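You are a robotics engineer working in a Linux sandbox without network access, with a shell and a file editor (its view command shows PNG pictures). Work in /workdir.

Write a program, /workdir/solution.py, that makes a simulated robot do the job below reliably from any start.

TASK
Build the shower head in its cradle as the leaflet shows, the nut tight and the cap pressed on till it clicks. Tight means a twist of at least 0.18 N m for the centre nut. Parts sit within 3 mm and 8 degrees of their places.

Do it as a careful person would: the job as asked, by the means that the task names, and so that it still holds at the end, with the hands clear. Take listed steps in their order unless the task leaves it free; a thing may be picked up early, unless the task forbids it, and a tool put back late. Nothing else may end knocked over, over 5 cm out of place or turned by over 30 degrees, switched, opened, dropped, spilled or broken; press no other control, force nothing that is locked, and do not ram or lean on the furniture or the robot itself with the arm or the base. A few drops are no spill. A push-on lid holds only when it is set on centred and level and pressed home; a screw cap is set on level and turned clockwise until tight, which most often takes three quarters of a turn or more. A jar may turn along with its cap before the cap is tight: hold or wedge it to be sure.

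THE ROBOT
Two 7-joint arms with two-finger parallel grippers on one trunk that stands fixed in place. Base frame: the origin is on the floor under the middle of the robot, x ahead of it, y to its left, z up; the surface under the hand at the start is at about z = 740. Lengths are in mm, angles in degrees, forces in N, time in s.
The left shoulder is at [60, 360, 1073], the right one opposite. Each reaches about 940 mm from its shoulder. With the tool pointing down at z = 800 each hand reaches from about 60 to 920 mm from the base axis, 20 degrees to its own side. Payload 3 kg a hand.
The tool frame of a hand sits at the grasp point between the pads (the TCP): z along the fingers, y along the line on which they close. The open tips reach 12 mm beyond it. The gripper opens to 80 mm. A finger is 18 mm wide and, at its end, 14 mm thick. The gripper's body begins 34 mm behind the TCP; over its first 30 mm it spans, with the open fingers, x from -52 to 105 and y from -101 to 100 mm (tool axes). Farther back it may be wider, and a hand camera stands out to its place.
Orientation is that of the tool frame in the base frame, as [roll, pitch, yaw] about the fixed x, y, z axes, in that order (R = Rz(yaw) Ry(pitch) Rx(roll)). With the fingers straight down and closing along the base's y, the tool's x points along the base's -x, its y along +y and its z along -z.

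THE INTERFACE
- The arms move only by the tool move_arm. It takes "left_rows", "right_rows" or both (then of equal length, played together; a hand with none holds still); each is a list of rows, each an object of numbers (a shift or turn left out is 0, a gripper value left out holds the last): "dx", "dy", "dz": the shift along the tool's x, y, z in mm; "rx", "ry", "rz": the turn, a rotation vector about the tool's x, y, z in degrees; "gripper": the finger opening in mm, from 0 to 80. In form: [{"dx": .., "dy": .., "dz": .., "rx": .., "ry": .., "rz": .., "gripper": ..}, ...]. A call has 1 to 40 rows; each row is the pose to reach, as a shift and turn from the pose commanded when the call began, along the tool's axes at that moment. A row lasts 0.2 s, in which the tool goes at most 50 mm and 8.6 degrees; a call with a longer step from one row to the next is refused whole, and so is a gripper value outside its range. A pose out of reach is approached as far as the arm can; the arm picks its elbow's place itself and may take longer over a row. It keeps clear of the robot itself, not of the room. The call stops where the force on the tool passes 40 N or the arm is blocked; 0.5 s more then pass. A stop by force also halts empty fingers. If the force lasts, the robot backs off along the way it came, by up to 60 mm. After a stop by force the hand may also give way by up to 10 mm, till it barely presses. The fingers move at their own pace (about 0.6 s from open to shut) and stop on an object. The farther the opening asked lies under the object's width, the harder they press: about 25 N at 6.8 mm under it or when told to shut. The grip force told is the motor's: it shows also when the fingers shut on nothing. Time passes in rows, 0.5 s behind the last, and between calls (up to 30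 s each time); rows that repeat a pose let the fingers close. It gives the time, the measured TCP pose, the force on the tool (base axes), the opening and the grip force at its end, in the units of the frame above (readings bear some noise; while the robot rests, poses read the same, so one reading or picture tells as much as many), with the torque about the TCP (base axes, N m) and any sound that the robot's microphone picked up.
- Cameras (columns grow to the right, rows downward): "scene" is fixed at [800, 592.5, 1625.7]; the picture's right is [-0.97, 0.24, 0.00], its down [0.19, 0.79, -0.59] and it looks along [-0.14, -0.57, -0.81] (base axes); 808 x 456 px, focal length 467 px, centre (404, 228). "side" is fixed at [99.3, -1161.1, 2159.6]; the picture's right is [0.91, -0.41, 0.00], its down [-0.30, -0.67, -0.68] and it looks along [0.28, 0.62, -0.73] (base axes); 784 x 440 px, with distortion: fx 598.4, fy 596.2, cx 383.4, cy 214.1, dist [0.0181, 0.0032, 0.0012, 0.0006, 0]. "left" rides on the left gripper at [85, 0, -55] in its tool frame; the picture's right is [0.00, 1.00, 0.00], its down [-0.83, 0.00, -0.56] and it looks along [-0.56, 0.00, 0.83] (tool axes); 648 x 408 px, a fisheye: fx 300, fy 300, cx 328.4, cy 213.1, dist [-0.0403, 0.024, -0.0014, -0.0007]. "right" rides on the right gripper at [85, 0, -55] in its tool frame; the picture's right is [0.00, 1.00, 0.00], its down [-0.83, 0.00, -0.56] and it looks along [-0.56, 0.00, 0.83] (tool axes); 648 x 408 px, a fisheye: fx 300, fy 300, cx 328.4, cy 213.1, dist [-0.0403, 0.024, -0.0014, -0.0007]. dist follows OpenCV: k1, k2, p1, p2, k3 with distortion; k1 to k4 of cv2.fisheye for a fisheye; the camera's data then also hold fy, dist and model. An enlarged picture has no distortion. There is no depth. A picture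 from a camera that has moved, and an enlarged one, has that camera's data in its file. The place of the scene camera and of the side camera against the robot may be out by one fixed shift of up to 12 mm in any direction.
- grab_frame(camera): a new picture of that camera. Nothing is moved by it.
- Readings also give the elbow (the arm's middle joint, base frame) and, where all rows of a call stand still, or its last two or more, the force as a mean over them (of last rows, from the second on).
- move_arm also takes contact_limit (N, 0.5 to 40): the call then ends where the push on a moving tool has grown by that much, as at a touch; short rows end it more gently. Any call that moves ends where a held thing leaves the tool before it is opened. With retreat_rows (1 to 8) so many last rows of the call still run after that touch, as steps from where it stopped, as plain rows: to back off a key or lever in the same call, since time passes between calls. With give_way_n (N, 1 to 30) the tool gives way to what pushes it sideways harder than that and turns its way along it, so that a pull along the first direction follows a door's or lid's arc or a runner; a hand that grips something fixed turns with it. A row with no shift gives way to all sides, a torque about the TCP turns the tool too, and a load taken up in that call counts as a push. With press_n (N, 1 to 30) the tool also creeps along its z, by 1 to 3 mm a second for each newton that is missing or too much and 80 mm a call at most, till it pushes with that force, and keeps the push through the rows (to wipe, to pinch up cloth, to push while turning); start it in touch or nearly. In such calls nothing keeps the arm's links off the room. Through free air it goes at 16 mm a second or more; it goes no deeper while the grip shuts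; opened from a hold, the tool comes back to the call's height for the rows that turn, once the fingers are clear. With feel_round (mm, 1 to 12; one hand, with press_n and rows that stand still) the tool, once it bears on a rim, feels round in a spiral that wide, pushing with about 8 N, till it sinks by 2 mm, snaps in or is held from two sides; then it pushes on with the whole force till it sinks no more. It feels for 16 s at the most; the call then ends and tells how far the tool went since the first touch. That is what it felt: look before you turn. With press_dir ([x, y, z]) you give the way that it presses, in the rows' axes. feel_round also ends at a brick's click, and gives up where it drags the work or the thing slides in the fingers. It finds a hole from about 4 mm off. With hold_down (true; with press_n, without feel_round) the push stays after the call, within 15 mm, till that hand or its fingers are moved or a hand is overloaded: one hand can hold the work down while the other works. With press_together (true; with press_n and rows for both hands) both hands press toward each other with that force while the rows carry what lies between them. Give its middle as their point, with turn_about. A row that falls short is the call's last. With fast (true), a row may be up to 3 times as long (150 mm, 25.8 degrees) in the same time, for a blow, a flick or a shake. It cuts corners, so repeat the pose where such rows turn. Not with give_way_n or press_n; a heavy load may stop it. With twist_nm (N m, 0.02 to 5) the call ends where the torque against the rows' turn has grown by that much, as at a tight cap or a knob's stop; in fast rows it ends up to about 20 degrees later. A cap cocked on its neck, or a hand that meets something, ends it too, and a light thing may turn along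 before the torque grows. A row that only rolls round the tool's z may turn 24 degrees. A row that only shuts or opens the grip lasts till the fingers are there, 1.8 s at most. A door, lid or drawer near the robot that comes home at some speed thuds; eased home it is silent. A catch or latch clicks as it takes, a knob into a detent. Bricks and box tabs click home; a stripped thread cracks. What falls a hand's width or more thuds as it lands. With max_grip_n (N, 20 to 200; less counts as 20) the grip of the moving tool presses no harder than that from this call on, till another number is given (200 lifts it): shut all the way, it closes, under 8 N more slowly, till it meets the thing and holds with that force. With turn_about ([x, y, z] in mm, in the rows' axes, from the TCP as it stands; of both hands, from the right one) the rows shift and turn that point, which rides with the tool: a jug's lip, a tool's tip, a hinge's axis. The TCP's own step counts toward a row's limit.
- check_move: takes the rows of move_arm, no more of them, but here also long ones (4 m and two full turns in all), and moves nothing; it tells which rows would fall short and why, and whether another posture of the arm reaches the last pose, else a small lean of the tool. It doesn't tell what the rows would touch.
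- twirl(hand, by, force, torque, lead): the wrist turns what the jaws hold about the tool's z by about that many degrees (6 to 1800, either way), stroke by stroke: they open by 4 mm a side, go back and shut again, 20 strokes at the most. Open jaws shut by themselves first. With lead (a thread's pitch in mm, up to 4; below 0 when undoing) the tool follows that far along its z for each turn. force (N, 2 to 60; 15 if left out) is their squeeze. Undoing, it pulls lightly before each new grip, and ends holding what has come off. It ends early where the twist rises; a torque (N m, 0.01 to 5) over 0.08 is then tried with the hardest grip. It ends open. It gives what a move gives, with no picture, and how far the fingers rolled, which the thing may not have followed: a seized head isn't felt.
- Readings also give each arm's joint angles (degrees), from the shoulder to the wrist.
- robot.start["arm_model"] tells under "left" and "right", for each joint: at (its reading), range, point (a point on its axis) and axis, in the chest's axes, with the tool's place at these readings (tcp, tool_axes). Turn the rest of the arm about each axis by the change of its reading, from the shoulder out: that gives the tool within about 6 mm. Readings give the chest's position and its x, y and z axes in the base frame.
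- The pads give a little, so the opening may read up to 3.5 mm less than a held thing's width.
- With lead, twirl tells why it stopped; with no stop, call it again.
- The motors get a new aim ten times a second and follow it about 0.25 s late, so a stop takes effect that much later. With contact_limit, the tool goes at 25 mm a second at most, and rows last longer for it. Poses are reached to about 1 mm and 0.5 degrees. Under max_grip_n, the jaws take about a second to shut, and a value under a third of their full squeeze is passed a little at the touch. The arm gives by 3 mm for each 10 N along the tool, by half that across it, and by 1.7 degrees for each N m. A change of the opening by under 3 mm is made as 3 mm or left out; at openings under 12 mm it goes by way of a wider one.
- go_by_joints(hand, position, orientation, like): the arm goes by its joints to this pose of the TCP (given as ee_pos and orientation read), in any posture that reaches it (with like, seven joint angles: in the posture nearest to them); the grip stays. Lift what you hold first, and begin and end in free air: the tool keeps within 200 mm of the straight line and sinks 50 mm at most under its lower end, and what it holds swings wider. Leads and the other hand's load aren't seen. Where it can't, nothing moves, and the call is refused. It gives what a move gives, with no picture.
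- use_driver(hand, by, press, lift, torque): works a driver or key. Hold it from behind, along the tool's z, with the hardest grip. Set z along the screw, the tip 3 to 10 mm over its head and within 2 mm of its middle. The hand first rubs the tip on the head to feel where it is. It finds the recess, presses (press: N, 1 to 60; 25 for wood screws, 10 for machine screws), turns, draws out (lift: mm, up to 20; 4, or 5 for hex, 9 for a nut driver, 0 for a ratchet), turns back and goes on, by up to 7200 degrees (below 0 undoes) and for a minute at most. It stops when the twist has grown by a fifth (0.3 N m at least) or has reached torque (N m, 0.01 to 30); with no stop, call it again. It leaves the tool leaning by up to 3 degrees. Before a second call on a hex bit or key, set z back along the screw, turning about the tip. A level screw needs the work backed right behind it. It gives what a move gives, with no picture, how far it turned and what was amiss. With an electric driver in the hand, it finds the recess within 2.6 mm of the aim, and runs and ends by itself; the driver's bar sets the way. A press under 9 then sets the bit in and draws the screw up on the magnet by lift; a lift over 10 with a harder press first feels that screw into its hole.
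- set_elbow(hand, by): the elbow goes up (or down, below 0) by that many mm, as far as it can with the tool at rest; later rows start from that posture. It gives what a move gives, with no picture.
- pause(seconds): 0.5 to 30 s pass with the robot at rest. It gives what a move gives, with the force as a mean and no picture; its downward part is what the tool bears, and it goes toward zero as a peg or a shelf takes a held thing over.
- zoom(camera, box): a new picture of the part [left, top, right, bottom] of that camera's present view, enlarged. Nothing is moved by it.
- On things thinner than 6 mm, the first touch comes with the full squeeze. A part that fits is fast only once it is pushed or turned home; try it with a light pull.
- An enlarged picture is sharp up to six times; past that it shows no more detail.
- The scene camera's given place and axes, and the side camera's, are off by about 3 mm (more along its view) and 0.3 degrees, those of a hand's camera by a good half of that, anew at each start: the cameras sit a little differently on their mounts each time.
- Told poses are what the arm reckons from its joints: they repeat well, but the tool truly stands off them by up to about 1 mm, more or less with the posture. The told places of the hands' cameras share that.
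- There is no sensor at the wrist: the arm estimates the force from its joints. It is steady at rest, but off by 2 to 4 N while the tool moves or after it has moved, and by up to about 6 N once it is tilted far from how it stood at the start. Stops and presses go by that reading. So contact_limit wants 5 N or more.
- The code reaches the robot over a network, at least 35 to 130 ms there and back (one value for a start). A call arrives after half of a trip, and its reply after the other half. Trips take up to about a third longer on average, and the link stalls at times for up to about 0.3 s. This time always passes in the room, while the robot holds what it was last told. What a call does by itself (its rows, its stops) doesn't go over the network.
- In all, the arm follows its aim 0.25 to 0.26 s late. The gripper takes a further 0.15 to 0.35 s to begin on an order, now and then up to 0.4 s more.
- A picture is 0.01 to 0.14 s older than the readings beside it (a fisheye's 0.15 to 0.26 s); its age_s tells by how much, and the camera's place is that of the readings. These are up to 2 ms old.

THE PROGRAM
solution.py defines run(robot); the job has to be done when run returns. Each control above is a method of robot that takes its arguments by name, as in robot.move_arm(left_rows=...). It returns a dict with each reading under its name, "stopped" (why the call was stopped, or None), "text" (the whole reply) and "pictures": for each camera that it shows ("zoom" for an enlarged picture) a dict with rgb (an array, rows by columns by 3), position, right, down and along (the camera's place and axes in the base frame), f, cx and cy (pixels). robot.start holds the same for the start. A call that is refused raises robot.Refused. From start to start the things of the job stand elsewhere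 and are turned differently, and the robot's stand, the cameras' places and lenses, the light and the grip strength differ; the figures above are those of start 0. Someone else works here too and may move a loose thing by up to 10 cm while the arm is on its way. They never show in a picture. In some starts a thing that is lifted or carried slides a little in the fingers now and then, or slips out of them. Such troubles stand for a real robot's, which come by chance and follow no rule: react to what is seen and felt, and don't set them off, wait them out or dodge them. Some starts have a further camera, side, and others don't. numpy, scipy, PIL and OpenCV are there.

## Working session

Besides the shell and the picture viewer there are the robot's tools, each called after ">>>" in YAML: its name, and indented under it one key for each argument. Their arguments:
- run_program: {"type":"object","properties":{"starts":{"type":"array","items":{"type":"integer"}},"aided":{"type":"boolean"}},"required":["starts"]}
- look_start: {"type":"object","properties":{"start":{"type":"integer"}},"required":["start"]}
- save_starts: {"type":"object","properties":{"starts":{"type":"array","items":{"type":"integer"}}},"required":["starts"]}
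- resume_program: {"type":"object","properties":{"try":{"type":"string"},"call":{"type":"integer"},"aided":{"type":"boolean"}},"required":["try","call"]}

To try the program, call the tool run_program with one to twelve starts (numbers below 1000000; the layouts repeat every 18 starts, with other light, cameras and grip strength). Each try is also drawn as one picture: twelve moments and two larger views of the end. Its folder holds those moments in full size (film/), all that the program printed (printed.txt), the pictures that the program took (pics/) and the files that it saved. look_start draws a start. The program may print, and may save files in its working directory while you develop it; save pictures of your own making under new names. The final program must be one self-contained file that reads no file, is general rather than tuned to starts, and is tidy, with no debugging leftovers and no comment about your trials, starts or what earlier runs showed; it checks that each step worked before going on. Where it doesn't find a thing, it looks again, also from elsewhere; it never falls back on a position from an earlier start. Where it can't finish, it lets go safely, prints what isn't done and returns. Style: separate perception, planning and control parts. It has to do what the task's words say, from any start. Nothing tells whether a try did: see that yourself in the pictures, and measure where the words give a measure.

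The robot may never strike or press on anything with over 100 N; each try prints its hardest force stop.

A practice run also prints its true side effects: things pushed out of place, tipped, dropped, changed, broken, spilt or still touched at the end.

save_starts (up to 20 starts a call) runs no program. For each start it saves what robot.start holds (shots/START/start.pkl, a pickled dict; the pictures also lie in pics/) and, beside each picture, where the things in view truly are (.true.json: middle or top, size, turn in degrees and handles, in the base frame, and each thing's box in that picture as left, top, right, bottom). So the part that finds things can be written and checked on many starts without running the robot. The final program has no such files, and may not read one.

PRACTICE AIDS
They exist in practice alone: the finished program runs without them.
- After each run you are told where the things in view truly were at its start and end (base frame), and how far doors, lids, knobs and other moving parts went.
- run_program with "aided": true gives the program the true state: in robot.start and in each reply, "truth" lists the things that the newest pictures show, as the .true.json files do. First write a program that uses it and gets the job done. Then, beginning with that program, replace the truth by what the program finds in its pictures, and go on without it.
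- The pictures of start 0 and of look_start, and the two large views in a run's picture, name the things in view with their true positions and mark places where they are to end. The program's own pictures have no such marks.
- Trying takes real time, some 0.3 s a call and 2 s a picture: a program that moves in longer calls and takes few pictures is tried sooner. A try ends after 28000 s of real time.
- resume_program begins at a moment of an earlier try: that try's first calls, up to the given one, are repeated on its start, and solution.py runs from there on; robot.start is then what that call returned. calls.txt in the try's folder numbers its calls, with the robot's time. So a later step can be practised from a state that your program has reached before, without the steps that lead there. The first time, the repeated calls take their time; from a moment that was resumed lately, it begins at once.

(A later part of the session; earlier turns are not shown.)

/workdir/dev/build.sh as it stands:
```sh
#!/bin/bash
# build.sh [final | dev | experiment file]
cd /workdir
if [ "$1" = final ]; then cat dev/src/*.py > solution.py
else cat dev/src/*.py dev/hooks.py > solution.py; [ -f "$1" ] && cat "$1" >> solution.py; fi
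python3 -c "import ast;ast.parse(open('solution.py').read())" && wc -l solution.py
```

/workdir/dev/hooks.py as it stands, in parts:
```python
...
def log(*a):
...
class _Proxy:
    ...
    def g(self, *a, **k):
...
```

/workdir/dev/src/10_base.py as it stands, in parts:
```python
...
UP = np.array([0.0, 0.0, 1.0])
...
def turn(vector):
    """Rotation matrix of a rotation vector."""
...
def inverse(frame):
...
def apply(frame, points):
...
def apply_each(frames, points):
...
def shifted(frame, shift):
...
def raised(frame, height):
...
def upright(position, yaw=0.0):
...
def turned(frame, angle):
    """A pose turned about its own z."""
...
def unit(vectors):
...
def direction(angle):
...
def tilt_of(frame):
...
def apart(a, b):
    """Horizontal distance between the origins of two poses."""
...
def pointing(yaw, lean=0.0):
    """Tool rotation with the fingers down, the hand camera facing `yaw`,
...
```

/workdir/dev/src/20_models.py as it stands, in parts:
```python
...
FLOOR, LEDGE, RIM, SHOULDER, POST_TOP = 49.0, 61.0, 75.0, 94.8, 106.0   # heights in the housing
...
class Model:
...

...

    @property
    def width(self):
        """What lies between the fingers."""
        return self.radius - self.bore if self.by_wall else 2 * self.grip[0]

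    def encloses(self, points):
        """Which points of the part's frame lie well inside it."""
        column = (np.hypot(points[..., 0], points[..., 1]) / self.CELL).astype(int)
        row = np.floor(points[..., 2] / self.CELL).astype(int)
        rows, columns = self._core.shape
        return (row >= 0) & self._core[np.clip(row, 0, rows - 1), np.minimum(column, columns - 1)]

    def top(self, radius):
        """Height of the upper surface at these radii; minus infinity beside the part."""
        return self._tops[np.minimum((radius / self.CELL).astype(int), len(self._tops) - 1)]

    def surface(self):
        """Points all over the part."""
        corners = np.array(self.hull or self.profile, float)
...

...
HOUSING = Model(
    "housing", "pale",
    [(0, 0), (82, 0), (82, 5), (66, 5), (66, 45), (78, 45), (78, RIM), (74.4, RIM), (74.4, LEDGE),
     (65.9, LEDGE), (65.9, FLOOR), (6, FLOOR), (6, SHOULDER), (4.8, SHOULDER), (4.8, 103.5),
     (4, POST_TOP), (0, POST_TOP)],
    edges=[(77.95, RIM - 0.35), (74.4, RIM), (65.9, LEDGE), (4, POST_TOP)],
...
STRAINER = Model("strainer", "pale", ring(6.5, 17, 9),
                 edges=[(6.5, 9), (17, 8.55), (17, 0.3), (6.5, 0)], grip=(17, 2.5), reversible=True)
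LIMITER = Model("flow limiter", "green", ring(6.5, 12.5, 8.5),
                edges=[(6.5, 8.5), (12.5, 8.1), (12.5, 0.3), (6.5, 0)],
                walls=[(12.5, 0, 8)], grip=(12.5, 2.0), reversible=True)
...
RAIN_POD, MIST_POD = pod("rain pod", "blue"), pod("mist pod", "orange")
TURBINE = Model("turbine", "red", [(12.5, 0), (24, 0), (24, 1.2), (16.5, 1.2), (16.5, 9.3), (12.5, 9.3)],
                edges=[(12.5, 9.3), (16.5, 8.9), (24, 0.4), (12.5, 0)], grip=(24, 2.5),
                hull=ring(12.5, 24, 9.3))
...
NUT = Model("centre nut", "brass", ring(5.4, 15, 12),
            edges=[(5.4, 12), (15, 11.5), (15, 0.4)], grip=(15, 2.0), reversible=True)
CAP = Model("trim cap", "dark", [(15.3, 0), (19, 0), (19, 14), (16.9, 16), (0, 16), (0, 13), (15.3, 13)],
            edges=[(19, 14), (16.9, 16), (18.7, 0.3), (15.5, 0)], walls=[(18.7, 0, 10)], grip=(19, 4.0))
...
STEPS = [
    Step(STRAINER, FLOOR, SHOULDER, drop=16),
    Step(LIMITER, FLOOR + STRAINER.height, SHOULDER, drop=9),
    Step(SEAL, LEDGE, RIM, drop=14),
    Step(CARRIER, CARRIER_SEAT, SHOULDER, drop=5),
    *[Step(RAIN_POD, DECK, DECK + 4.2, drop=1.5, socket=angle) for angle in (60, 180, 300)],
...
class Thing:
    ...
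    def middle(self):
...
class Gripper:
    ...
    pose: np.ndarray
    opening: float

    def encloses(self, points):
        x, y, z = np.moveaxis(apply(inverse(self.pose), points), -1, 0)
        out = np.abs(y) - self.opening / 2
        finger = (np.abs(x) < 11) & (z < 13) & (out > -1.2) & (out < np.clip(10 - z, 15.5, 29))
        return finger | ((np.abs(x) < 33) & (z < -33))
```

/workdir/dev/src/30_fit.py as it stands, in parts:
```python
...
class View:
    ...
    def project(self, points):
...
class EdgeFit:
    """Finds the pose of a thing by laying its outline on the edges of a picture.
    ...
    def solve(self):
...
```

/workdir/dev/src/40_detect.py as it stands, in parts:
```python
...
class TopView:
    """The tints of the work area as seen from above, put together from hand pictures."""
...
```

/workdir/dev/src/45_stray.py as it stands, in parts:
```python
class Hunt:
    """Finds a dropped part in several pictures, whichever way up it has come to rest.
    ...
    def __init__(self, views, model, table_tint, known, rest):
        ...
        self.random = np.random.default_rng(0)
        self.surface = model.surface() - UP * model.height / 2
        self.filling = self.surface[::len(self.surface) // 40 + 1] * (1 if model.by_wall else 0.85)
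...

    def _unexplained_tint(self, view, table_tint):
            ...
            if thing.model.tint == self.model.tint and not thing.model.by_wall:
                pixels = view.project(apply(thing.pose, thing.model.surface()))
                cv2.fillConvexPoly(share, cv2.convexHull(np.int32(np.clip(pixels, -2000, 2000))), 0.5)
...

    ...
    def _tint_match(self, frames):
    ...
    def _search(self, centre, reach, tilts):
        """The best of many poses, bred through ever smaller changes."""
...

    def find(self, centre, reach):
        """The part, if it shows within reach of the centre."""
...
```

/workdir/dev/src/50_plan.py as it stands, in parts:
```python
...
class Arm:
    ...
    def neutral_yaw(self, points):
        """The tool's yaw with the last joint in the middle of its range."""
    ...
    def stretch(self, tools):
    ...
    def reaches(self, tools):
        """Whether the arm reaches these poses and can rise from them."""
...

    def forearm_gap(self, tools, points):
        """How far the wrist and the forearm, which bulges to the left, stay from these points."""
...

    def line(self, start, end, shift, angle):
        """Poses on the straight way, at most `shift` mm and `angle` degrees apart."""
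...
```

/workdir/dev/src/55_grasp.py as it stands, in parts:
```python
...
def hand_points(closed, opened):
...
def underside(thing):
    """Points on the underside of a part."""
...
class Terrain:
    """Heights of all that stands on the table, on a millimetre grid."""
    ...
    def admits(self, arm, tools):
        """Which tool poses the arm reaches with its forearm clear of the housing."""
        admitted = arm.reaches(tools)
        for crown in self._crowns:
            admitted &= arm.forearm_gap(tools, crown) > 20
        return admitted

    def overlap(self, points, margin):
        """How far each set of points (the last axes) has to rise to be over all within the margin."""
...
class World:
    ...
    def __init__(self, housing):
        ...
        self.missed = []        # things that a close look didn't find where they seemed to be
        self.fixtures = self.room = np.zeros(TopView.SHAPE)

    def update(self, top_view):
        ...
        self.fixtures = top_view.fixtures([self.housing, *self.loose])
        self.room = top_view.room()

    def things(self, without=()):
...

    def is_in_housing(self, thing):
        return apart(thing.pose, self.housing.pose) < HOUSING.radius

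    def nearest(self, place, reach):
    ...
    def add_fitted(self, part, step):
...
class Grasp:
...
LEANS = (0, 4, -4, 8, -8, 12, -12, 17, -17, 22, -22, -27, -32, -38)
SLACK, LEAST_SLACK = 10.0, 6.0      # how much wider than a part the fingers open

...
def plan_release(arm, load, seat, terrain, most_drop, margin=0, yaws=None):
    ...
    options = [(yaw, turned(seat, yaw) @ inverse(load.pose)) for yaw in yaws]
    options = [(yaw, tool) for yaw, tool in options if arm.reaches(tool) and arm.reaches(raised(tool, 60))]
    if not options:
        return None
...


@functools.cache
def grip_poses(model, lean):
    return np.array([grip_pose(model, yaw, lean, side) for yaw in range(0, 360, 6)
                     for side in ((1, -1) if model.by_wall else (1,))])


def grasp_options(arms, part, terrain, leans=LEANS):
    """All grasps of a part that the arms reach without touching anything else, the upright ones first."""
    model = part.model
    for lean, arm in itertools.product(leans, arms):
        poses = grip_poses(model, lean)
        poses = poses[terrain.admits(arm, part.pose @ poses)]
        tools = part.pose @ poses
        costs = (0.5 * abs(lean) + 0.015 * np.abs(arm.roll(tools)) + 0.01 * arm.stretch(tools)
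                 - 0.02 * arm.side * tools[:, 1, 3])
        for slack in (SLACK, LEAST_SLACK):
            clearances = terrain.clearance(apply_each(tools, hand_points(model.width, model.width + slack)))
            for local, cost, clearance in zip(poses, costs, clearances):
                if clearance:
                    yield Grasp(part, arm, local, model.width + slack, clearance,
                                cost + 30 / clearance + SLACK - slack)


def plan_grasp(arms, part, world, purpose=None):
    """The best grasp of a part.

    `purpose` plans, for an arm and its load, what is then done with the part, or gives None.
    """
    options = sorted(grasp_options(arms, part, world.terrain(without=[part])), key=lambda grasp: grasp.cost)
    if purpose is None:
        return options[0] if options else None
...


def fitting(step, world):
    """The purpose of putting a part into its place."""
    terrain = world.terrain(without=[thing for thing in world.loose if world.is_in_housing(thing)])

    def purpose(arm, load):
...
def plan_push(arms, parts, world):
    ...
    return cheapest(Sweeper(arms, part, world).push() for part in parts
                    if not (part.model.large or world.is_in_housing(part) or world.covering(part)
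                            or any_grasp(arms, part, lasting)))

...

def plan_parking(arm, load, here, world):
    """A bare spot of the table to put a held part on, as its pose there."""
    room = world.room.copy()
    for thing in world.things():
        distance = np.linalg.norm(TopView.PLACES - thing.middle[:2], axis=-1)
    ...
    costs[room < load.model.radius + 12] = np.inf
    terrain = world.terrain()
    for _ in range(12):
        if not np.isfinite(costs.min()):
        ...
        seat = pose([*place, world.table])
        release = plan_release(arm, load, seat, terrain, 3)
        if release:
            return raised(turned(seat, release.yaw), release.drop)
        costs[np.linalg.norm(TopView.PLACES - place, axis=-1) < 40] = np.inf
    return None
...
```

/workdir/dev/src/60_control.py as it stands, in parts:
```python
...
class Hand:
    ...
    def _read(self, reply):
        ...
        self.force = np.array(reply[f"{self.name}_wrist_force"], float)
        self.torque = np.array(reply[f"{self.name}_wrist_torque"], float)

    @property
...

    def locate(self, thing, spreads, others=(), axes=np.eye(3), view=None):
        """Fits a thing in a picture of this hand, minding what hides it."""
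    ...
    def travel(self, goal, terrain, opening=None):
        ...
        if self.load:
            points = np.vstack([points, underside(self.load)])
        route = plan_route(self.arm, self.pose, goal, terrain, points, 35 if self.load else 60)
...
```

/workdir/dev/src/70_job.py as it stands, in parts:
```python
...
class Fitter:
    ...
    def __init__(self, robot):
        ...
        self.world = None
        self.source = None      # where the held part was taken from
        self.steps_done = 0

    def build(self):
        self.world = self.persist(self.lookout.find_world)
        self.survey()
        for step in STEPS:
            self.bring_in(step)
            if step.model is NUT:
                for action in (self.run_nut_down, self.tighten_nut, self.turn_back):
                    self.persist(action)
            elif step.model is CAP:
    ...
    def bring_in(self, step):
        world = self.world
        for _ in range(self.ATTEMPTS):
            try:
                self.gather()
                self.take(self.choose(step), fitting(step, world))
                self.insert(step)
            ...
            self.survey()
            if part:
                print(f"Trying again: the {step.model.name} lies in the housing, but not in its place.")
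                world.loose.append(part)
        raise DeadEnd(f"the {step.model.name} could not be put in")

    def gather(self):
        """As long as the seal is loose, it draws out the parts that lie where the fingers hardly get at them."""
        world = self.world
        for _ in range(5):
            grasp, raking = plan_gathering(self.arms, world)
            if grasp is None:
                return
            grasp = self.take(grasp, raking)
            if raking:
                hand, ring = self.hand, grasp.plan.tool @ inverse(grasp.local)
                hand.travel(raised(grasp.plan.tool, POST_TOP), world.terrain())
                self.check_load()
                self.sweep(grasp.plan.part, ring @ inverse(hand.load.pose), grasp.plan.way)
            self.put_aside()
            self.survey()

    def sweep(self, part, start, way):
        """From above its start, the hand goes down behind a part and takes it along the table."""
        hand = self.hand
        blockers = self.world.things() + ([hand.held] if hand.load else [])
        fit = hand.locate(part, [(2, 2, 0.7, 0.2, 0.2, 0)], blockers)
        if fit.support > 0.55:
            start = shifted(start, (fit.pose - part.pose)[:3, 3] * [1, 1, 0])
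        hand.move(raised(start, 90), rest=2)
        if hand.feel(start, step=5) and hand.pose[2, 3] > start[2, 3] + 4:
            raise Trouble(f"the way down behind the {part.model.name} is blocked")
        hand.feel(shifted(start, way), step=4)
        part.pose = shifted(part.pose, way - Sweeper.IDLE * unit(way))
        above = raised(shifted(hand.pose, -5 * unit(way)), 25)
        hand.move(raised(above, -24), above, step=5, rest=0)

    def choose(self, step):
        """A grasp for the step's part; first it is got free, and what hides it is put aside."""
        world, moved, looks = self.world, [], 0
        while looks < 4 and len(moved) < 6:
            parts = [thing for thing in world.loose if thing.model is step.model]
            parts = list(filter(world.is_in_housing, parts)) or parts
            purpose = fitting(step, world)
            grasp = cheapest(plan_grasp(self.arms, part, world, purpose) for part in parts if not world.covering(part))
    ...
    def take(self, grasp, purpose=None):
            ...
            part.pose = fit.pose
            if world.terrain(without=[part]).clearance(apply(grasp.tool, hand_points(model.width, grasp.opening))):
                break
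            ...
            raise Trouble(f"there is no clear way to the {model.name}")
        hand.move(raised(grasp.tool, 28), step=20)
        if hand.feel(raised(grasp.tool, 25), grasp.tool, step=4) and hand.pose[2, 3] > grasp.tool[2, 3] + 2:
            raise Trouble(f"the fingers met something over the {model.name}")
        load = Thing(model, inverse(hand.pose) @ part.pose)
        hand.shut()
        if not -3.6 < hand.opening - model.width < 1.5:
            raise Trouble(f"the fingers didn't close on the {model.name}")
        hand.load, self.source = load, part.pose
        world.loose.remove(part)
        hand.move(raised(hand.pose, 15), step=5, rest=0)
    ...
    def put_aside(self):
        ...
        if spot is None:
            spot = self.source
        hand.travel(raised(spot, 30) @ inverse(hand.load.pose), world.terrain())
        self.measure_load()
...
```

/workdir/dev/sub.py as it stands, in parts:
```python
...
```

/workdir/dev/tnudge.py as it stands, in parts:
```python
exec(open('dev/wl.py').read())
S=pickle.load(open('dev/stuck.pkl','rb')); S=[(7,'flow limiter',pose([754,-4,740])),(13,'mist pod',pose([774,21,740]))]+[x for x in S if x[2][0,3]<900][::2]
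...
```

```bash
cd /workdir; PYTHONPATH=dev python3 - <<'E'
from sub import *
# ---- perception
cut('45_stray.py','    def find(self',None,'''    def _refined(self, guess):
        """The part near a guess, and the share of its outline that the pictures bear out."""
        model, part = self.model, Thing(self.model, guess)
        doubt = np.array([1, 1, 1.5, 80 / model.radius, 80 / model.radius, 2 * bool(model.sixfold)])
        for view in self.views:
            part.pose = EdgeFit(view, part, doubt, self.known).solve().pose
        doubt *= [0.4, 0.4, 0.1, 0.2, 0.2, 0.2]
        return part, np.mean([EdgeFit(view, part, doubt, self.known).solve().support for view in self.views])

    def find(self, centre, reach):
        """The part, if it shows within reach of the centre."""
        model = self.model
        attitudes = self.TILTS[:1 if model.large else 2 if model.reversible else 3]
        part, support = max((self._refined(self._search(centre, reach, tilts)) for tilts in attitudes),
                            key=lambda result: result[1])
        if model.reversible and tilt_of(part.pose) > 90:
            part.pose = part.pose @ pose(UP * model.height, turn((180, 0, 0)))
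        return part if support > 0.58 and self._tint_match(pose(part.middle, part.pose[:3, :3]))[0] > 0.35 else None
''')
sub('20_models.py','''    def encloses(self, points):
        return self.model.encloses(apply(inverse(self.pose), points))

    def top(self, places):
        """Height of the upper surface over horizontal places."""
        offsets = places - self.middle[:2]
''','''    @property
    def tipped(self):
        """Whether it lies on its side or on its head."""
        return tilt_of(self.pose) > 45 and not self.model.large

    def surface(self):
        return apply(self.pose, self.model.surface)

    def encloses(self, points):
        return self.model.encloses(apply(inverse(self.pose), points))

    def top(self, places):
        """Height of the upper surface over horizontal places."""
        offsets = places - self.middle[:2]
        if self.tipped:
            return np.where(np.linalg.norm(offsets, axis=-1) < self.model.radius, self.surface()[:, 2].max(), -np.inf)
''')
sub('20_models.py','''    def surface(self):
        """Points all''','''    @functools.cached_property
    def surface(self):
        """Points all''')
sub('45_stray.py','model.surface() - UP','model.surface - UP')
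sub('45_stray.py','view.project(apply(thing.pose, thing.model.surface()))','view.project(thing.surface())')
# ---- planning
cut('50_plan.py','    def forearm_gap','    def line','''    def forearm(self, tools):
        """Points along the middle of the wrist and the forearm, which bulges to the left (first axis)."""
        wrist, hinge = self.wrist(tools)
        back = unit(self.shoulder - wrist)
        return np.array([wrist + length * back - left * hinge
                         for left, reach in ((0, 300), (35, 150), (70, 120)) for length in range(0, reach, 30)])

''')
sub('55_grasp.py','''        """Which tool poses the arm reaches with its forearm clear of the housing."""
        admitted = arm.reaches(tools)
        for crown in self._crowns:
            admitted &= arm.forearm_gap(tools, crown) > 20
        return admitted
''','''        """Which tool poses the arm reaches with its forearm clear of the table and the housing."""
        forearm = arm.forearm(tools)
        gaps = forearm[..., 2] - self.table - 5
        for crown in self._crowns:
            gaps = np.minimum(gaps, np.linalg.norm(forearm[..., None, :] - crown, axis=-1).min(axis=-1))
        return arm.reaches(tools) & (gaps.min(axis=0) > arm.FOREARM_RADIUS + 20)
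''')
sub('55_grasp.py','''        self.fixtures = self.room = np.zeros(TopView.SHAPE)
''','''        self.tried = []         # grasps that were made, well or not
        self.fixtures = self.room = np.zeros(TopView.SHAPE)
        self.table_tint = None
''')
sub('55_grasp.py','''        self.room = top_view.room()
''','''        self.room, self.table_tint = top_view.room(), top_view.tint
''')
sub('55_grasp.py','''    def is_in_housing(self, thing):
        return apart(thing.pose, self.housing.pose) < HOUSING.radius
''','''    def is_astray(self, thing):
        """Whether a part lies otherwise than on the table or its rest, the right way up."""
        return tilt_of(thing.pose) > 20 or thing.pose[2, 3] > self.table + 28
''')
sub('55_grasp.py','''    opening: float
    clearance: float
    cost: float
    plan: object = None  # what is then done with the part

    @property
    def tool(self):
        return self.part.pose @ self.local
''','''    width: float        # of what lies between the fingers
    opening: float
    clearance: float
    cost: float
    plan: object = None  # what is then done with the part

    @property
    def tool(self):
        return self.part.pose @ self.local

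    def is_like(self, other):
        change = inverse(self.tool) @ other.tool
        return self.arm is other.arm and np.linalg.norm(change[:3, 3]) < 25 and np.trace(change[:3, :3]) > 2.8
''')
sub('55_grasp.py','''SLACK, LEAST''','''TIPPED_LEANS = range(-45, -205, -5)
RIGHTING_LEAN = -52                 # of the fingers as they set a tipped part down
SLACK, LEAST''')
sub('55_grasp.py','''    options = [(yaw, tool) for yaw, tool in options if arm.reaches(tool) and arm.reaches(raised(tool, 60))]
''','''    options = [(yaw, tool) for yaw, tool in options if terrain.admits(arm, tool) and arm.reaches(raised(tool, 60))]
''')
cut('55_grasp.py','''def grip_poses(model, lean):''','''def plan_grasp''','''def grip_poses(model, lean):
    if lean in TIPPED_LEANS:
        rotation = pointing(0, lean)
        return np.array([upright((0, 0, 0), yaw) @ pose(model.height / 2 * UP - back * rotation[:, 2], rotation)
                         for yaw in range(0, 360, 6) for back in (7, 10)])
    return np.array([grip_pose(model, yaw, lean, side) for yaw in range(0, 360, 6)
                     for side in ((1, -1) if model.by_wall else (1,))])


def grasp_options(arms, part, terrain, leans=LEANS):
    """All grasps of a part that the arms reach without touching anything else, the upright ones first."""
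    model = part.model
    width, leans = (2 * model.radius, TIPPED_LEANS) if part.tipped else (model.width, leans)
    for lean, arm in itertools.product(leans, arms):
        poses = grip_poses(model, lean)
        poses = poses[terrain.admits(arm, part.pose @ poses) & ((part.pose @ poses)[:, 2, 2] < -0.68)]
        tools = part.pose @ poses
        costs = (0.5 * abs(lean) + 0.015 * np.abs(arm.roll(tools)) + 0.01 * arm.stretch(tools)
                 - 0.02 * arm.side * tools[:, 1, 3] + 60 * np.maximum(np.abs(tools[:, 2, 1]) - 0.1, 0))
        for slack in (SLACK, LEAST_SLACK):
            clearances = terrain.clearance(apply_each(tools, hand_points(width, width + slack)))
            for local, cost, clearance in zip(poses, costs, clearances):
                if clearance:
                    yield Grasp(part, arm, local, width, width + slack, clearance,
                                cost + 30 / clearance + SLACK - slack)


''')
sub('55_grasp.py','''    """The best grasp of a part.

    `purpose` plans, for an arm and its load, what is then done with the part, or gives None.
    """
    options = sorted(grasp_options(arms, part, world.terrain(without=[part])), key=lambda grasp: grasp.cost)
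''','''    """The best grasp of a part; one that was tried there before comes late.

    `purpose` plans, for an arm and its load, what is then done with the part, or gives None.
    """
    options = list(grasp_options(arms, part, world.terrain(without=[part])))
    tried = [grasp for grasp in world.tried if apart(grasp.part.pose, part.pose) < 15]
    for grasp in options:
        grasp.cost += 10 * sum(map(grasp.is_like, tried))
    options.sort(key=lambda grasp: grasp.cost)
''')
sub('55_grasp.py','''    terrain = world.terrain(without=[thing for thing in world.loose if world.is_in_housing(thing)])
''','''    terrain = world.terrain()
''')
sub('55_grasp.py','''                    if not (part.model.large or world.is_in_housing(part) or world.covering(part)
                            or any_grasp(arms, part, lasting)))''','''                    if not (part.model.large or world.covering(part) or any_grasp(arms, part, lasting)))''')
sub('55_grasp.py','''def plan_parking(arm, load, here, world):
    """A bare spot of the table to put a held part on, as its pose there."""
    room = world.room.copy()
''','''def footing(load):
    """The frame of a held part that is to stand on the table.

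    A part that was gripped while tipped is turned as far as the hand can, and then falls onto its base or its side.
    """
    if tilt_of(load.pose) > 180 + RIGHTING_LEAN:
        return load.pose
    rotation = pointing(0, RIGHTING_LEAN).T
    return pose(load.middle + rotation[:, 2] * np.min((load.surface() - load.middle) @ rotation[:, 2]), rotation)


def plan_parking(arm, load, here, world):
    """A bare spot of the table to put a held part on, as its pose there."""
    room, foot = world.room.copy(), Thing(load.model, footing(load))
''')
sub('55_grasp.py','''        release = plan_release(arm, load, seat, terrain, 3)
        if release:
            return raised(turned(seat, release.yaw), release.drop)
''','''        release = plan_release(arm, foot, seat, terrain, 3)
        if release:
            return raised(turned(seat, release.yaw), release.drop) @ inverse(foot.pose) @ load.pose
''')
# ---- control
sub('60_control.py','''            points = np.vstack([points, underside(self.load)])''','''            points = np.vstack([points, self.load.surface()])''')
sub('60_control.py','''        self.torque = np.array(reply[f"{self.name}_wrist_torque"], float)
''','')
sub('60_control.py','''    def locate(self, thing''','''    def look_round(self, point, radius, distance, terrain):
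        """Pictures of what lies within `radius` of a point, from as many of three sides as the hand gets to."""
        views = []
        for roll in (100, 10, -80):
            yaw = self.arm.neutral_yaw(point) + self.arm.side * roll
            for tool in (self.viewpoint(point, yaw, lean, distance) for lean in (-10, 10, -30)):
                if terrain.admits(self.arm, tool) and terrain.overlap(apply(tool, hand_points(80, 80)), 12) < -15:
                    self.travel(tool, terrain, 80)
                    views.append(self.zoom(point, radius))
                    break
        return views

    def locate(self, thing''')
# ---- job
sub('70_job.py','''        self.source = None      # where the held part was taken from
''','''        self.taken = None       # the part that was picked up last, as it lay
''')
sub('70_job.py','''        for _ in range(self.ATTEMPTS):
            try:
''','''        for _ in range(self.ATTEMPTS):
            self.taken = None
            try:
''')
sub('70_job.py','''            self.survey()
            if part:
                print(f"Trying again: the {step.model.name} lies in the housing, but not in its place.")
                world.loose.append(part)
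        raise DeadEnd(f"the {step.model.name} could not be put in")
''','''            if part:
                print(f"Trying again: the {step.model.name} lies in the housing, but not in its place.")
                self.persist(self.retrieve, step.model, [part])
            elif self.taken:
                self.persist(self.retrieve, self.taken.model, [])
            else:
                self.survey()
        raise DeadEnd(f"the {step.model.name} could not be put in")

    def retrieve(self, model, sighted):
        """Sets a part that may have gone astray upright on the table again, and surveys the table."""
        world = self.world
        reach = HOUSING.radius + model.radius * model.large
        stray = sighted.pop() if sighted else self.find_stray(model, apply(world.housing.pose, LEDGE * UP), reach)
        for _ in range(5):
            if stray:
                world.loose = [stray, *(thing for thing in world.loose
                                        if thing.model is not model or apart(thing.pose, stray.pose) > 25)]
                grasp = plan_grasp(self.arms, stray, world) or plan_clearing(self.arms, [stray], world)
                if grasp is None:
                    raise Trouble(f"the fingers don't get at the {model.name} where it has fallen")
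                self.take(grasp)
                self.put_aside()
            self.survey()
            places = [thing.middle for thing in world.loose if thing.model is model and not model.large]
            stray = next(filter(None, (self.find_stray(model, place, 14) for place in places)), None)
            if stray is None:
                return

    def find_stray(self, model, centre, reach):
        """Looks for a part that lies astray within reach of a point."""
        world = self.world
        hand = self.use(min(self.arms, key=lambda arm: np.linalg.norm(centre - arm.shoulder)))
        views = hand.look_round(centre, reach + model.radius + 10, 300 if model.large else 200, world.terrain())
        if not views:
            return None
        known = world.things(without=[thing for thing in world.loose if thing.model is model])
        terrain = Terrain(world.table, world.fixtures, known)
        part = Hunt(views, model, world.table_tint, known, lambda points: terrain.overlap(points, 1)).find(centre, reach)
        return part if part and world.is_astray(part) else None
''')
sub('70_job.py','''            parts = list(filter(world.is_in_housing, parts)) or parts
''','')
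sub('70_job.py','''hand_points(model.width, grasp.opening))):''','''hand_points(grasp.width, grasp.opening))):''')
sub('70_job.py','''        hand.move(raised(grasp.tool, 28), step=20)
        if hand.feel(raised(grasp.tool, 25), grasp.tool, step=4) and hand.pose[2, 3] > grasp.tool[2, 3] + 2:
''','''        world.tried.append(grasp)
        near = shifted(grasp.tool, 8 * (UP if part.tipped else part.pose[:3, 2]))
        hand.move(raised(near, 20), step=20)
        if hand.feel(raised(near, 17), near, grasp.tool, step=4) and hand.pose[2, 3] > grasp.tool[2, 3] + 2:
''')
sub('70_job.py','''        if not -3.6 < hand.opening - model.width < 1.5:''','''        if not -3.6 < hand.opening - grasp.width < 1.5:''')
sub('70_job.py','''        hand.load, self.source = load, part.pose
''','''        hand.load, self.taken = load, part
''')
sub('70_job.py','''            spot = self.source
''','''            spot = self.taken.pose
''')
E
grep -n "is_in_housing\|forearm_gap\|self.source\|\.torque" dev/src/*.py; cat > dev/tstray.py <<'E'
import sys
sys.path.insert(0,'dev')
exec(open('dev/wl.py').read())
rng=np.random.default_rng(0)
for K,m in ((0,STRAINER),(1,LIMITER),(4,RAIN_POD),(7,MIST_POD),(9,MIST_POD),(10,TURBINE),(12,NUT),(13,CAP)):
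    w=world(3); w.loose=[]
    for st in STEPS[:K]: w.add_fitted(Thing(st.model,w.seat(st)),st)
    ter=w.terrain(); S=m.surface-UP*m.height/2; out=[]
    for tilt in (0,104 if m.height>18 else 90,180):
        ok=n=0; t=time.time()
        for i in range(60):
            if n>=8: break
            place=w.housing.pose[:2,3]+rng.uniform(20,62)*direction(rng.uniform(0,360))[:2]
            F=pose([*place,0],turn(tilt*direction(rng.uniform(0,360))))
            F[2,3]=ter.overlap(apply(F,S),1)
            p=Thing(m,F@pose(-UP*m.height/2))
            if p.surface()[:,2].min()-w.table>[50,50,76,76,76,92,92,92][[0,1,4,7,9,10,12,13].index(K)]: continue
            w.loose=[p]; g=plan_grasp(ARMS,p,w); n+=1
            if g:
                load=Thing(m,inverse(g.local)); sp=plan_parking(g.arm,load,g.tool[:3,3],w)
                ok+=sp is not None; last=(round(tilt_of(sp)) if sp is not None else None)
        out.append('t%d %d/%d -> %s (%.1fs)'%(tilt,ok,n,last,(time.time()-t)/max(n,1)))
    print(K,m.name,out,flush=True)
E
python3 dev/tstray.py
```

```text
dev/src/55_grasp.py:288:    terrain = world.terrain(without=[thing for thing in world.loose if world.is_in_housing(thing)])
dev/src/55_grasp.py:390:                    if not (part.model.large or world.is_in_housing(part) or world.covering(part)
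dev/src/60_control.py:35:        self.torque = np.array(reply[f"{self.name}_wrist_torque"], float)
dev/src/70_job.py:77:        self.source = None      # where the held part was taken from
dev/src/70_job.py:178:            parts = list(filter(world.is_in_housing, parts)) or parts
dev/src/70_job.py:224:        hand.load, self.source = load, part.pose
dev/src/70_job.py:304:            spot = self.sourceTraceback (most recent call last):
  File "<stdin>", line 108, in <module>
  File "/workdir/dev/sub.py", line 4, in sub
    s=open(p).read(); assert s.count(a)==1,(p,s.count(a),a); open(p,'w').write(s.replace(a,b))
                             ^^^^^^^^^^^^^
AssertionError: ('/workdir/dev/src/55_grasp.py', 2, 'SLACK, LEAST')
Traceback (most recent call last):
  File "/workdir/dev/tstray.py", line 18, in <module>
    w.loose=[p]; g=plan_grasp(ARMS,p,w); n+=1
                   ~~~~~~~~~~^^^^^^^^^^
  File "<string>", line 268, in plan_grasp
  File "<string>", line 259, in grasp_options
TypeError: Grasp.__init__() missing 1 required positional argument: 'cost'
```

```bash
cd /workdir; PYTHONPATH=dev python3 - <<'E'
from sub import *
sub('55_grasp.py','''SLACK, LEAST_SLACK = ''','''TIPPED_LEANS = range(-45, -205, -5)
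RIGHTING_LEAN = -52                 # of the fingers as they set a tipped part down
SLACK, LEAST_SLACK = ''')
sub('55_grasp.py','''    options = [(yaw, tool) for yaw, tool in options if arm.reaches(tool) and arm.reaches(raised(tool, 60))]
''','''    options = [(yaw, tool) for yaw, tool in options if terrain.admits(arm, tool) and arm.reaches(raised(tool, 60))]
''')
cut('55_grasp.py','''def grip_poses(model, lean):''','''def plan_grasp''','''def grip_poses(model, lean):
    if lean in TIPPED_LEANS:
        rotation = pointing(0, lean)
        return np.array([upright((0, 0, 0), yaw) @ pose(model.height / 2 * UP - back * rotation[:, 2], rotation)
                         for yaw in range(0, 360, 6) for back in (7, 10)])
    return np.array([grip_pose(model, yaw, lean, side) for yaw in range(0, 360, 6)
                     for side in ((1, -1) if model.by_wall else (1,))])


def grasp_options(arms, part, terrain, leans=LEANS):
    """All grasps of a part that the arms reach without touching anything else, the upright ones first."""
    model = part.model
    width, leans = (2 * model.radius, TIPPED_LEANS) if part.tipped else (model.width, leans)
    for lean, arm in itertools.product(leans, arms):
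        poses = grip_poses(model, lean)
        poses = poses[terrain.admits(arm, part.pose @ poses) & ((part.pose @ poses)[:, 2, 2] < -0.68)]
        tools = part.pose @ poses
        costs = (0.5 * abs(lean) + 0.015 * np.abs(arm.roll(tools)) + 0.01 * arm.stretch(tools)
                 - 0.02 * arm.side * tools[:, 1, 3] + 60 * np.maximum(np.abs(tools[:, 2, 1]) - 0.1, 0))
        for slack in (SLACK, LEAST_SLACK):
            clearances = terrain.clearance(apply_each(tools, hand_points(width, width + slack)))
            for local, cost, clearance in zip(poses, costs, clearances):
                if clearance:
                    yield Grasp(part, arm, local, width, width + slack, clearance,
                                cost + 30 / clearance + SLACK - slack)


''')
sub('55_grasp.py','''    """The best grasp of a part.

    `purpose` plans, for an arm and its load, what is then done with the part, or gives None.
    """
    options = sorted(grasp_options(arms, part, world.terrain(without=[part])), key=lambda grasp: grasp.cost)
''','''    """The best grasp of a part; one that was tried there before comes late.

    `purpose` plans, for an arm and its load, what is then done with the part, or gives None.
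    """
    options = list(grasp_options(arms, part, world.terrain(without=[part])))
    tried = [grasp for grasp in world.tried if apart(grasp.part.pose, part.pose) < 15]
    for grasp in options:
        grasp.cost += 10 * sum(map(grasp.is_like, tried))
    options.sort(key=lambda grasp: grasp.cost)
''')
sub('55_grasp.py','''    terrain = world.terrain(without=[thing for thing in world.loose if world.is_in_housing(thing)])
''','''    terrain = world.terrain()
''')
sub('55_grasp.py','''                    if not (part.model.large or world.is_in_housing(part) or world.covering(part)
                            or any_grasp(arms, part, lasting)))''','''                    if not (part.model.large or world.covering(part) or any_grasp(arms, part, lasting)))''')
sub('55_grasp.py','''def plan_parking(arm, load, here, world):
    """A bare spot of the table to put a held part on, as its pose there."""
    room = world.room.copy()
''','''def footing(load):
    """The frame of a held part that is to stand on the table.

    A part that was gripped while tipped is turned as far as the hand can, and then falls onto its base or its side.
    """
    if tilt_of(load.pose) > 180 + RIGHTING_LEAN:
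        return load.pose
    rotation = pointing(0, RIGHTING_LEAN).T
    return pose(load.middle + rotation[:, 2] * np.min((load.surface() - load.middle) @ rotation[:, 2]), rotation)


def plan_parking(arm, load, here, world):
    """A bare spot of the table to put a held part on, as its pose there."""
    room, foot = world.room.copy(), Thing(load.model, footing(load))
''')
sub('55_grasp.py','''        release = plan_release(arm, load, seat, terrain, 3)
        if release:
            return raised(turned(seat, release.yaw), release.drop)
''','''        release = plan_release(arm, foot, seat, terrain, 3)
        if release:
            return raised(turned(seat, release.yaw), release.drop) @ inverse(foot.pose) @ load.pose
''')
# ---- control
sub('60_control.py','''            points = np.vstack([points, underside(self.load)])''','''            points = np.vstack([points, self.load.surface()])''')
sub('60_control.py','''        self.torque = np.array(reply[f"{self.name}_wrist_torque"], float)
''','')
sub('60_control.py','''    def locate(self, thing''','''    def look_round(self, point, radius, distance, terrain):
        """Pictures of what lies within `radius` of a point, from as many of three sides as the hand gets to."""
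        views = []
        for roll in (100, 10, -80):
            yaw = self.arm.neutral_yaw(point) + self.arm.side * roll
            for tool in (self.viewpoint(point, yaw, lean, distance) for lean in (-10, 10, -30)):
                if terrain.admits(self.arm, tool) and terrain.overlap(apply(tool, hand_points(80, 80)), 12) < -15:
                    self.travel(tool, terrain, 80)
                    views.append(self.zoom(point, radius))
                    break
        return views

    def locate(self, thing''')
# ---- job
sub('70_job.py','''        self.source = None      # where the held part was taken from
''','''        self.taken = None       # the part that was picked up last, as it lay
''')
sub('70_job.py','''        for _ in range(self.ATTEMPTS):
            try:
''','''        for _ in range(self.ATTEMPTS):
            self.taken = None
            try:
''')
sub('70_job.py','''            self.survey()
            if part:
                print(f"Trying again: the {step.model.name} lies in the housing, but not in its place.")
                world.loose.append(part)
        raise DeadEnd(f"the {step.model.name} could not be put in")
''','''            if part:
                print(f"Trying again: the {step.model.name} lies in the housing, but not in its place.")
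                self.persist(self.retrieve, step.model, [part])
            elif self.taken:
                self.persist(self.retrieve, self.taken.model, [])
            else:
                self.survey()
        raise DeadEnd(f"the {step.model.name} could not be put in")

    def retrieve(self, model, sighted):
        """Sets a part that may have gone astray upright on the table again, and surveys the table."""
        world = self.world
        reach = HOUSING.radius + model.radius * model.large
        stray = sighted.pop() if sighted else self.find_stray(model, apply(world.housing.pose, LEDGE * UP), reach)
        for _ in range(5):
            if stray:
                world.loose = [stray, *(thing for thing in world.loose
                                        if thing.model is not model or apart(thing.pose, stray.pose) > 25)]
                grasp = plan_grasp(self.arms, stray, world) or plan_clearing(self.arms, [stray], world)
                if grasp is None:
                    raise Trouble(f"the fingers don't get at the {model.name} where it has fallen")
                self.take(grasp)
                self.put_aside()
            self.survey()
            places = [thing.middle for thing in world.loose if thing.model is model and not model.large]
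            stray = next(filter(None, (self.find_stray(model, place, 14) for place in places)), None)
            if stray is None:
                return

    def find_stray(self, model, centre, reach):
        """Looks for a part that lies astray within reach of a point."""
        world = self.world
        hand = self.use(min(self.arms, key=lambda arm: np.linalg.norm(centre - arm.shoulder)))
        views = hand.look_round(centre, reach + model.radius + 10, 300 if model.large else 200, world.terrain())
        if not views:
            return None
        known = world.things(without=[thing for thing in world.loose if thing.model is model])
        terrain = Terrain(world.table, world.fixtures, known)
        part = Hunt(views, model, world.table_tint, known, lambda points: terrain.overlap(points, 1)).find(centre, reach)
        return part if part and world.is_astray(part) else None
''')
sub('70_job.py','''            parts = list(filter(world.is_in_housing, parts)) or parts
''','')
sub('70_job.py','''hand_points(model.width, grasp.opening))):''','''hand_points(grasp.width, grasp.opening))):''')
sub('70_job.py','''        hand.move(raised(grasp.tool, 28), step=20)
        if hand.feel(raised(grasp.tool, 25), grasp.tool, step=4) and hand.pose[2, 3] > grasp.tool[2, 3] + 2:
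''','''        world.tried.append(grasp)
        near = shifted(grasp.tool, 8 * (UP if part.tipped else part.pose[:3, 2]))
        hand.move(raised(near, 20), step=20)
        if hand.feel(raised(near, 17), near, grasp.tool, step=4) and hand.pose[2, 3] > grasp.tool[2, 3] + 2:
''')
sub('70_job.py','''        if not -3.6 < hand.opening - model.width < 1.5:''','''        if not -3.6 < hand.opening - grasp.width < 1.5:''')
sub('70_job.py','''        hand.load, self.source = load, part.pose
''','''        hand.load, self.taken = load, part
''')
sub('70_job.py','''            spot = self.source
''','''            spot = self.taken.pose
''')
E
grep -n "is_in_housing\|forearm_gap\|self.source\|\.torque" dev/src/*.py; python3 dev/tstray.py
```

```text
0 strainer ['t0 5/8 -> 0 (1.1s)', 't90 1/8 -> None (0.8s)', 't180 8/8 -> 118 (2.4s)']
1 flow limiter ['t0 7/8 -> 0 (1.2s)', 't90 5/8 -> 43 (0.8s)', 't180 4/8 -> 123 (2.3s)']
4 rain pod ['t0 8/8 -> 0 (1.2s)', 't104 7/8 -> 8 (0.8s)', 't180 8/8 -> 83 (2.5s)']
7 mist pod ['t0 8/8 -> 0 (1.3s)', 't104 6/8 -> 38 (1.0s)', 't180 8/8 -> 83 (2.4s)']
9 mist pod ['t0 8/8 -> 0 (1.3s)', 't104 3/8 -> 18 (0.9s)', 't180 8/8 -> 83 (2.4s)']
10 turbine ['t0 8/8 -> 0 (1.2s)', 't90 0/8 -> None (1.5s)', 't180 8/8 -> 83 (2.3s)']
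12 centre nut ['t0 8/8 -> 0 (1.1s)', 't90 7/8 -> 0 (0.7s)', 't180 8/8 -> 83 (2.2s)']
13 trim cap ['t0 8/8 -> 0 (1.1s)', 't90 8/8 -> 3 (0.7s)', 't180 8/8 -> 93 (2.2s)']
```

```bash
cd /workdir; cat > dev/e9.py <<'E'
_travel = Hand.travel
_INJ = dict(rng=None, done=set(), f=None)
def _travel_drop(h, goal, terrain, opening=None):
    f, rng = _INJ['f'], _INJ['rng']
    if h.load and f.world and apart(goal @ h.load.pose, f.world.housing.pose) < 50 and f.steps_done not in _INJ['done']:
        _INJ['done'].add(f.steps_done)
        model = h.load.model
        if rng.random() < P_DROP:
            d = rng.uniform(90, 150) if model.large else rng.uniform(45, 105)
            route = plan_route(h.arm, h.pose, goal, terrain, np.vstack([hand_points(0, h.opening), h.load.surface()]), 35)
            ds = [apart(p @ h.load.pose, f.world.housing.pose) for p in route]
            k = next((i for i, x in enumerate(ds) if x < d), len(ds) - 1)
            h.move(*route[:k + 1], step=22, rest=0)
            log('DROP', model.name, 'd=%.0f' % ds[k], h.held.pose[:3, 3])
            h.load = None
            h.follow([h.pose] * 3, min(80, model.width + 20))
            raise Trouble('TEST DROP ' + model.name)
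    return _travel(h, goal, terrain, opening)
Hand.travel = _travel_drop
_init = Fitter.__init__
def _init2(s, robot):
    _init(s, robot); _INJ['f'] = s; _INJ['rng'] = np.random.default_rng(int(np.asarray(robot.start['pictures']['left']['rgb']).sum()))
Fitter.__init__ = _init2
P_DROP = 0.35
E
dev/build.sh dev/e9.py
```

```text
2238 solution.py
```

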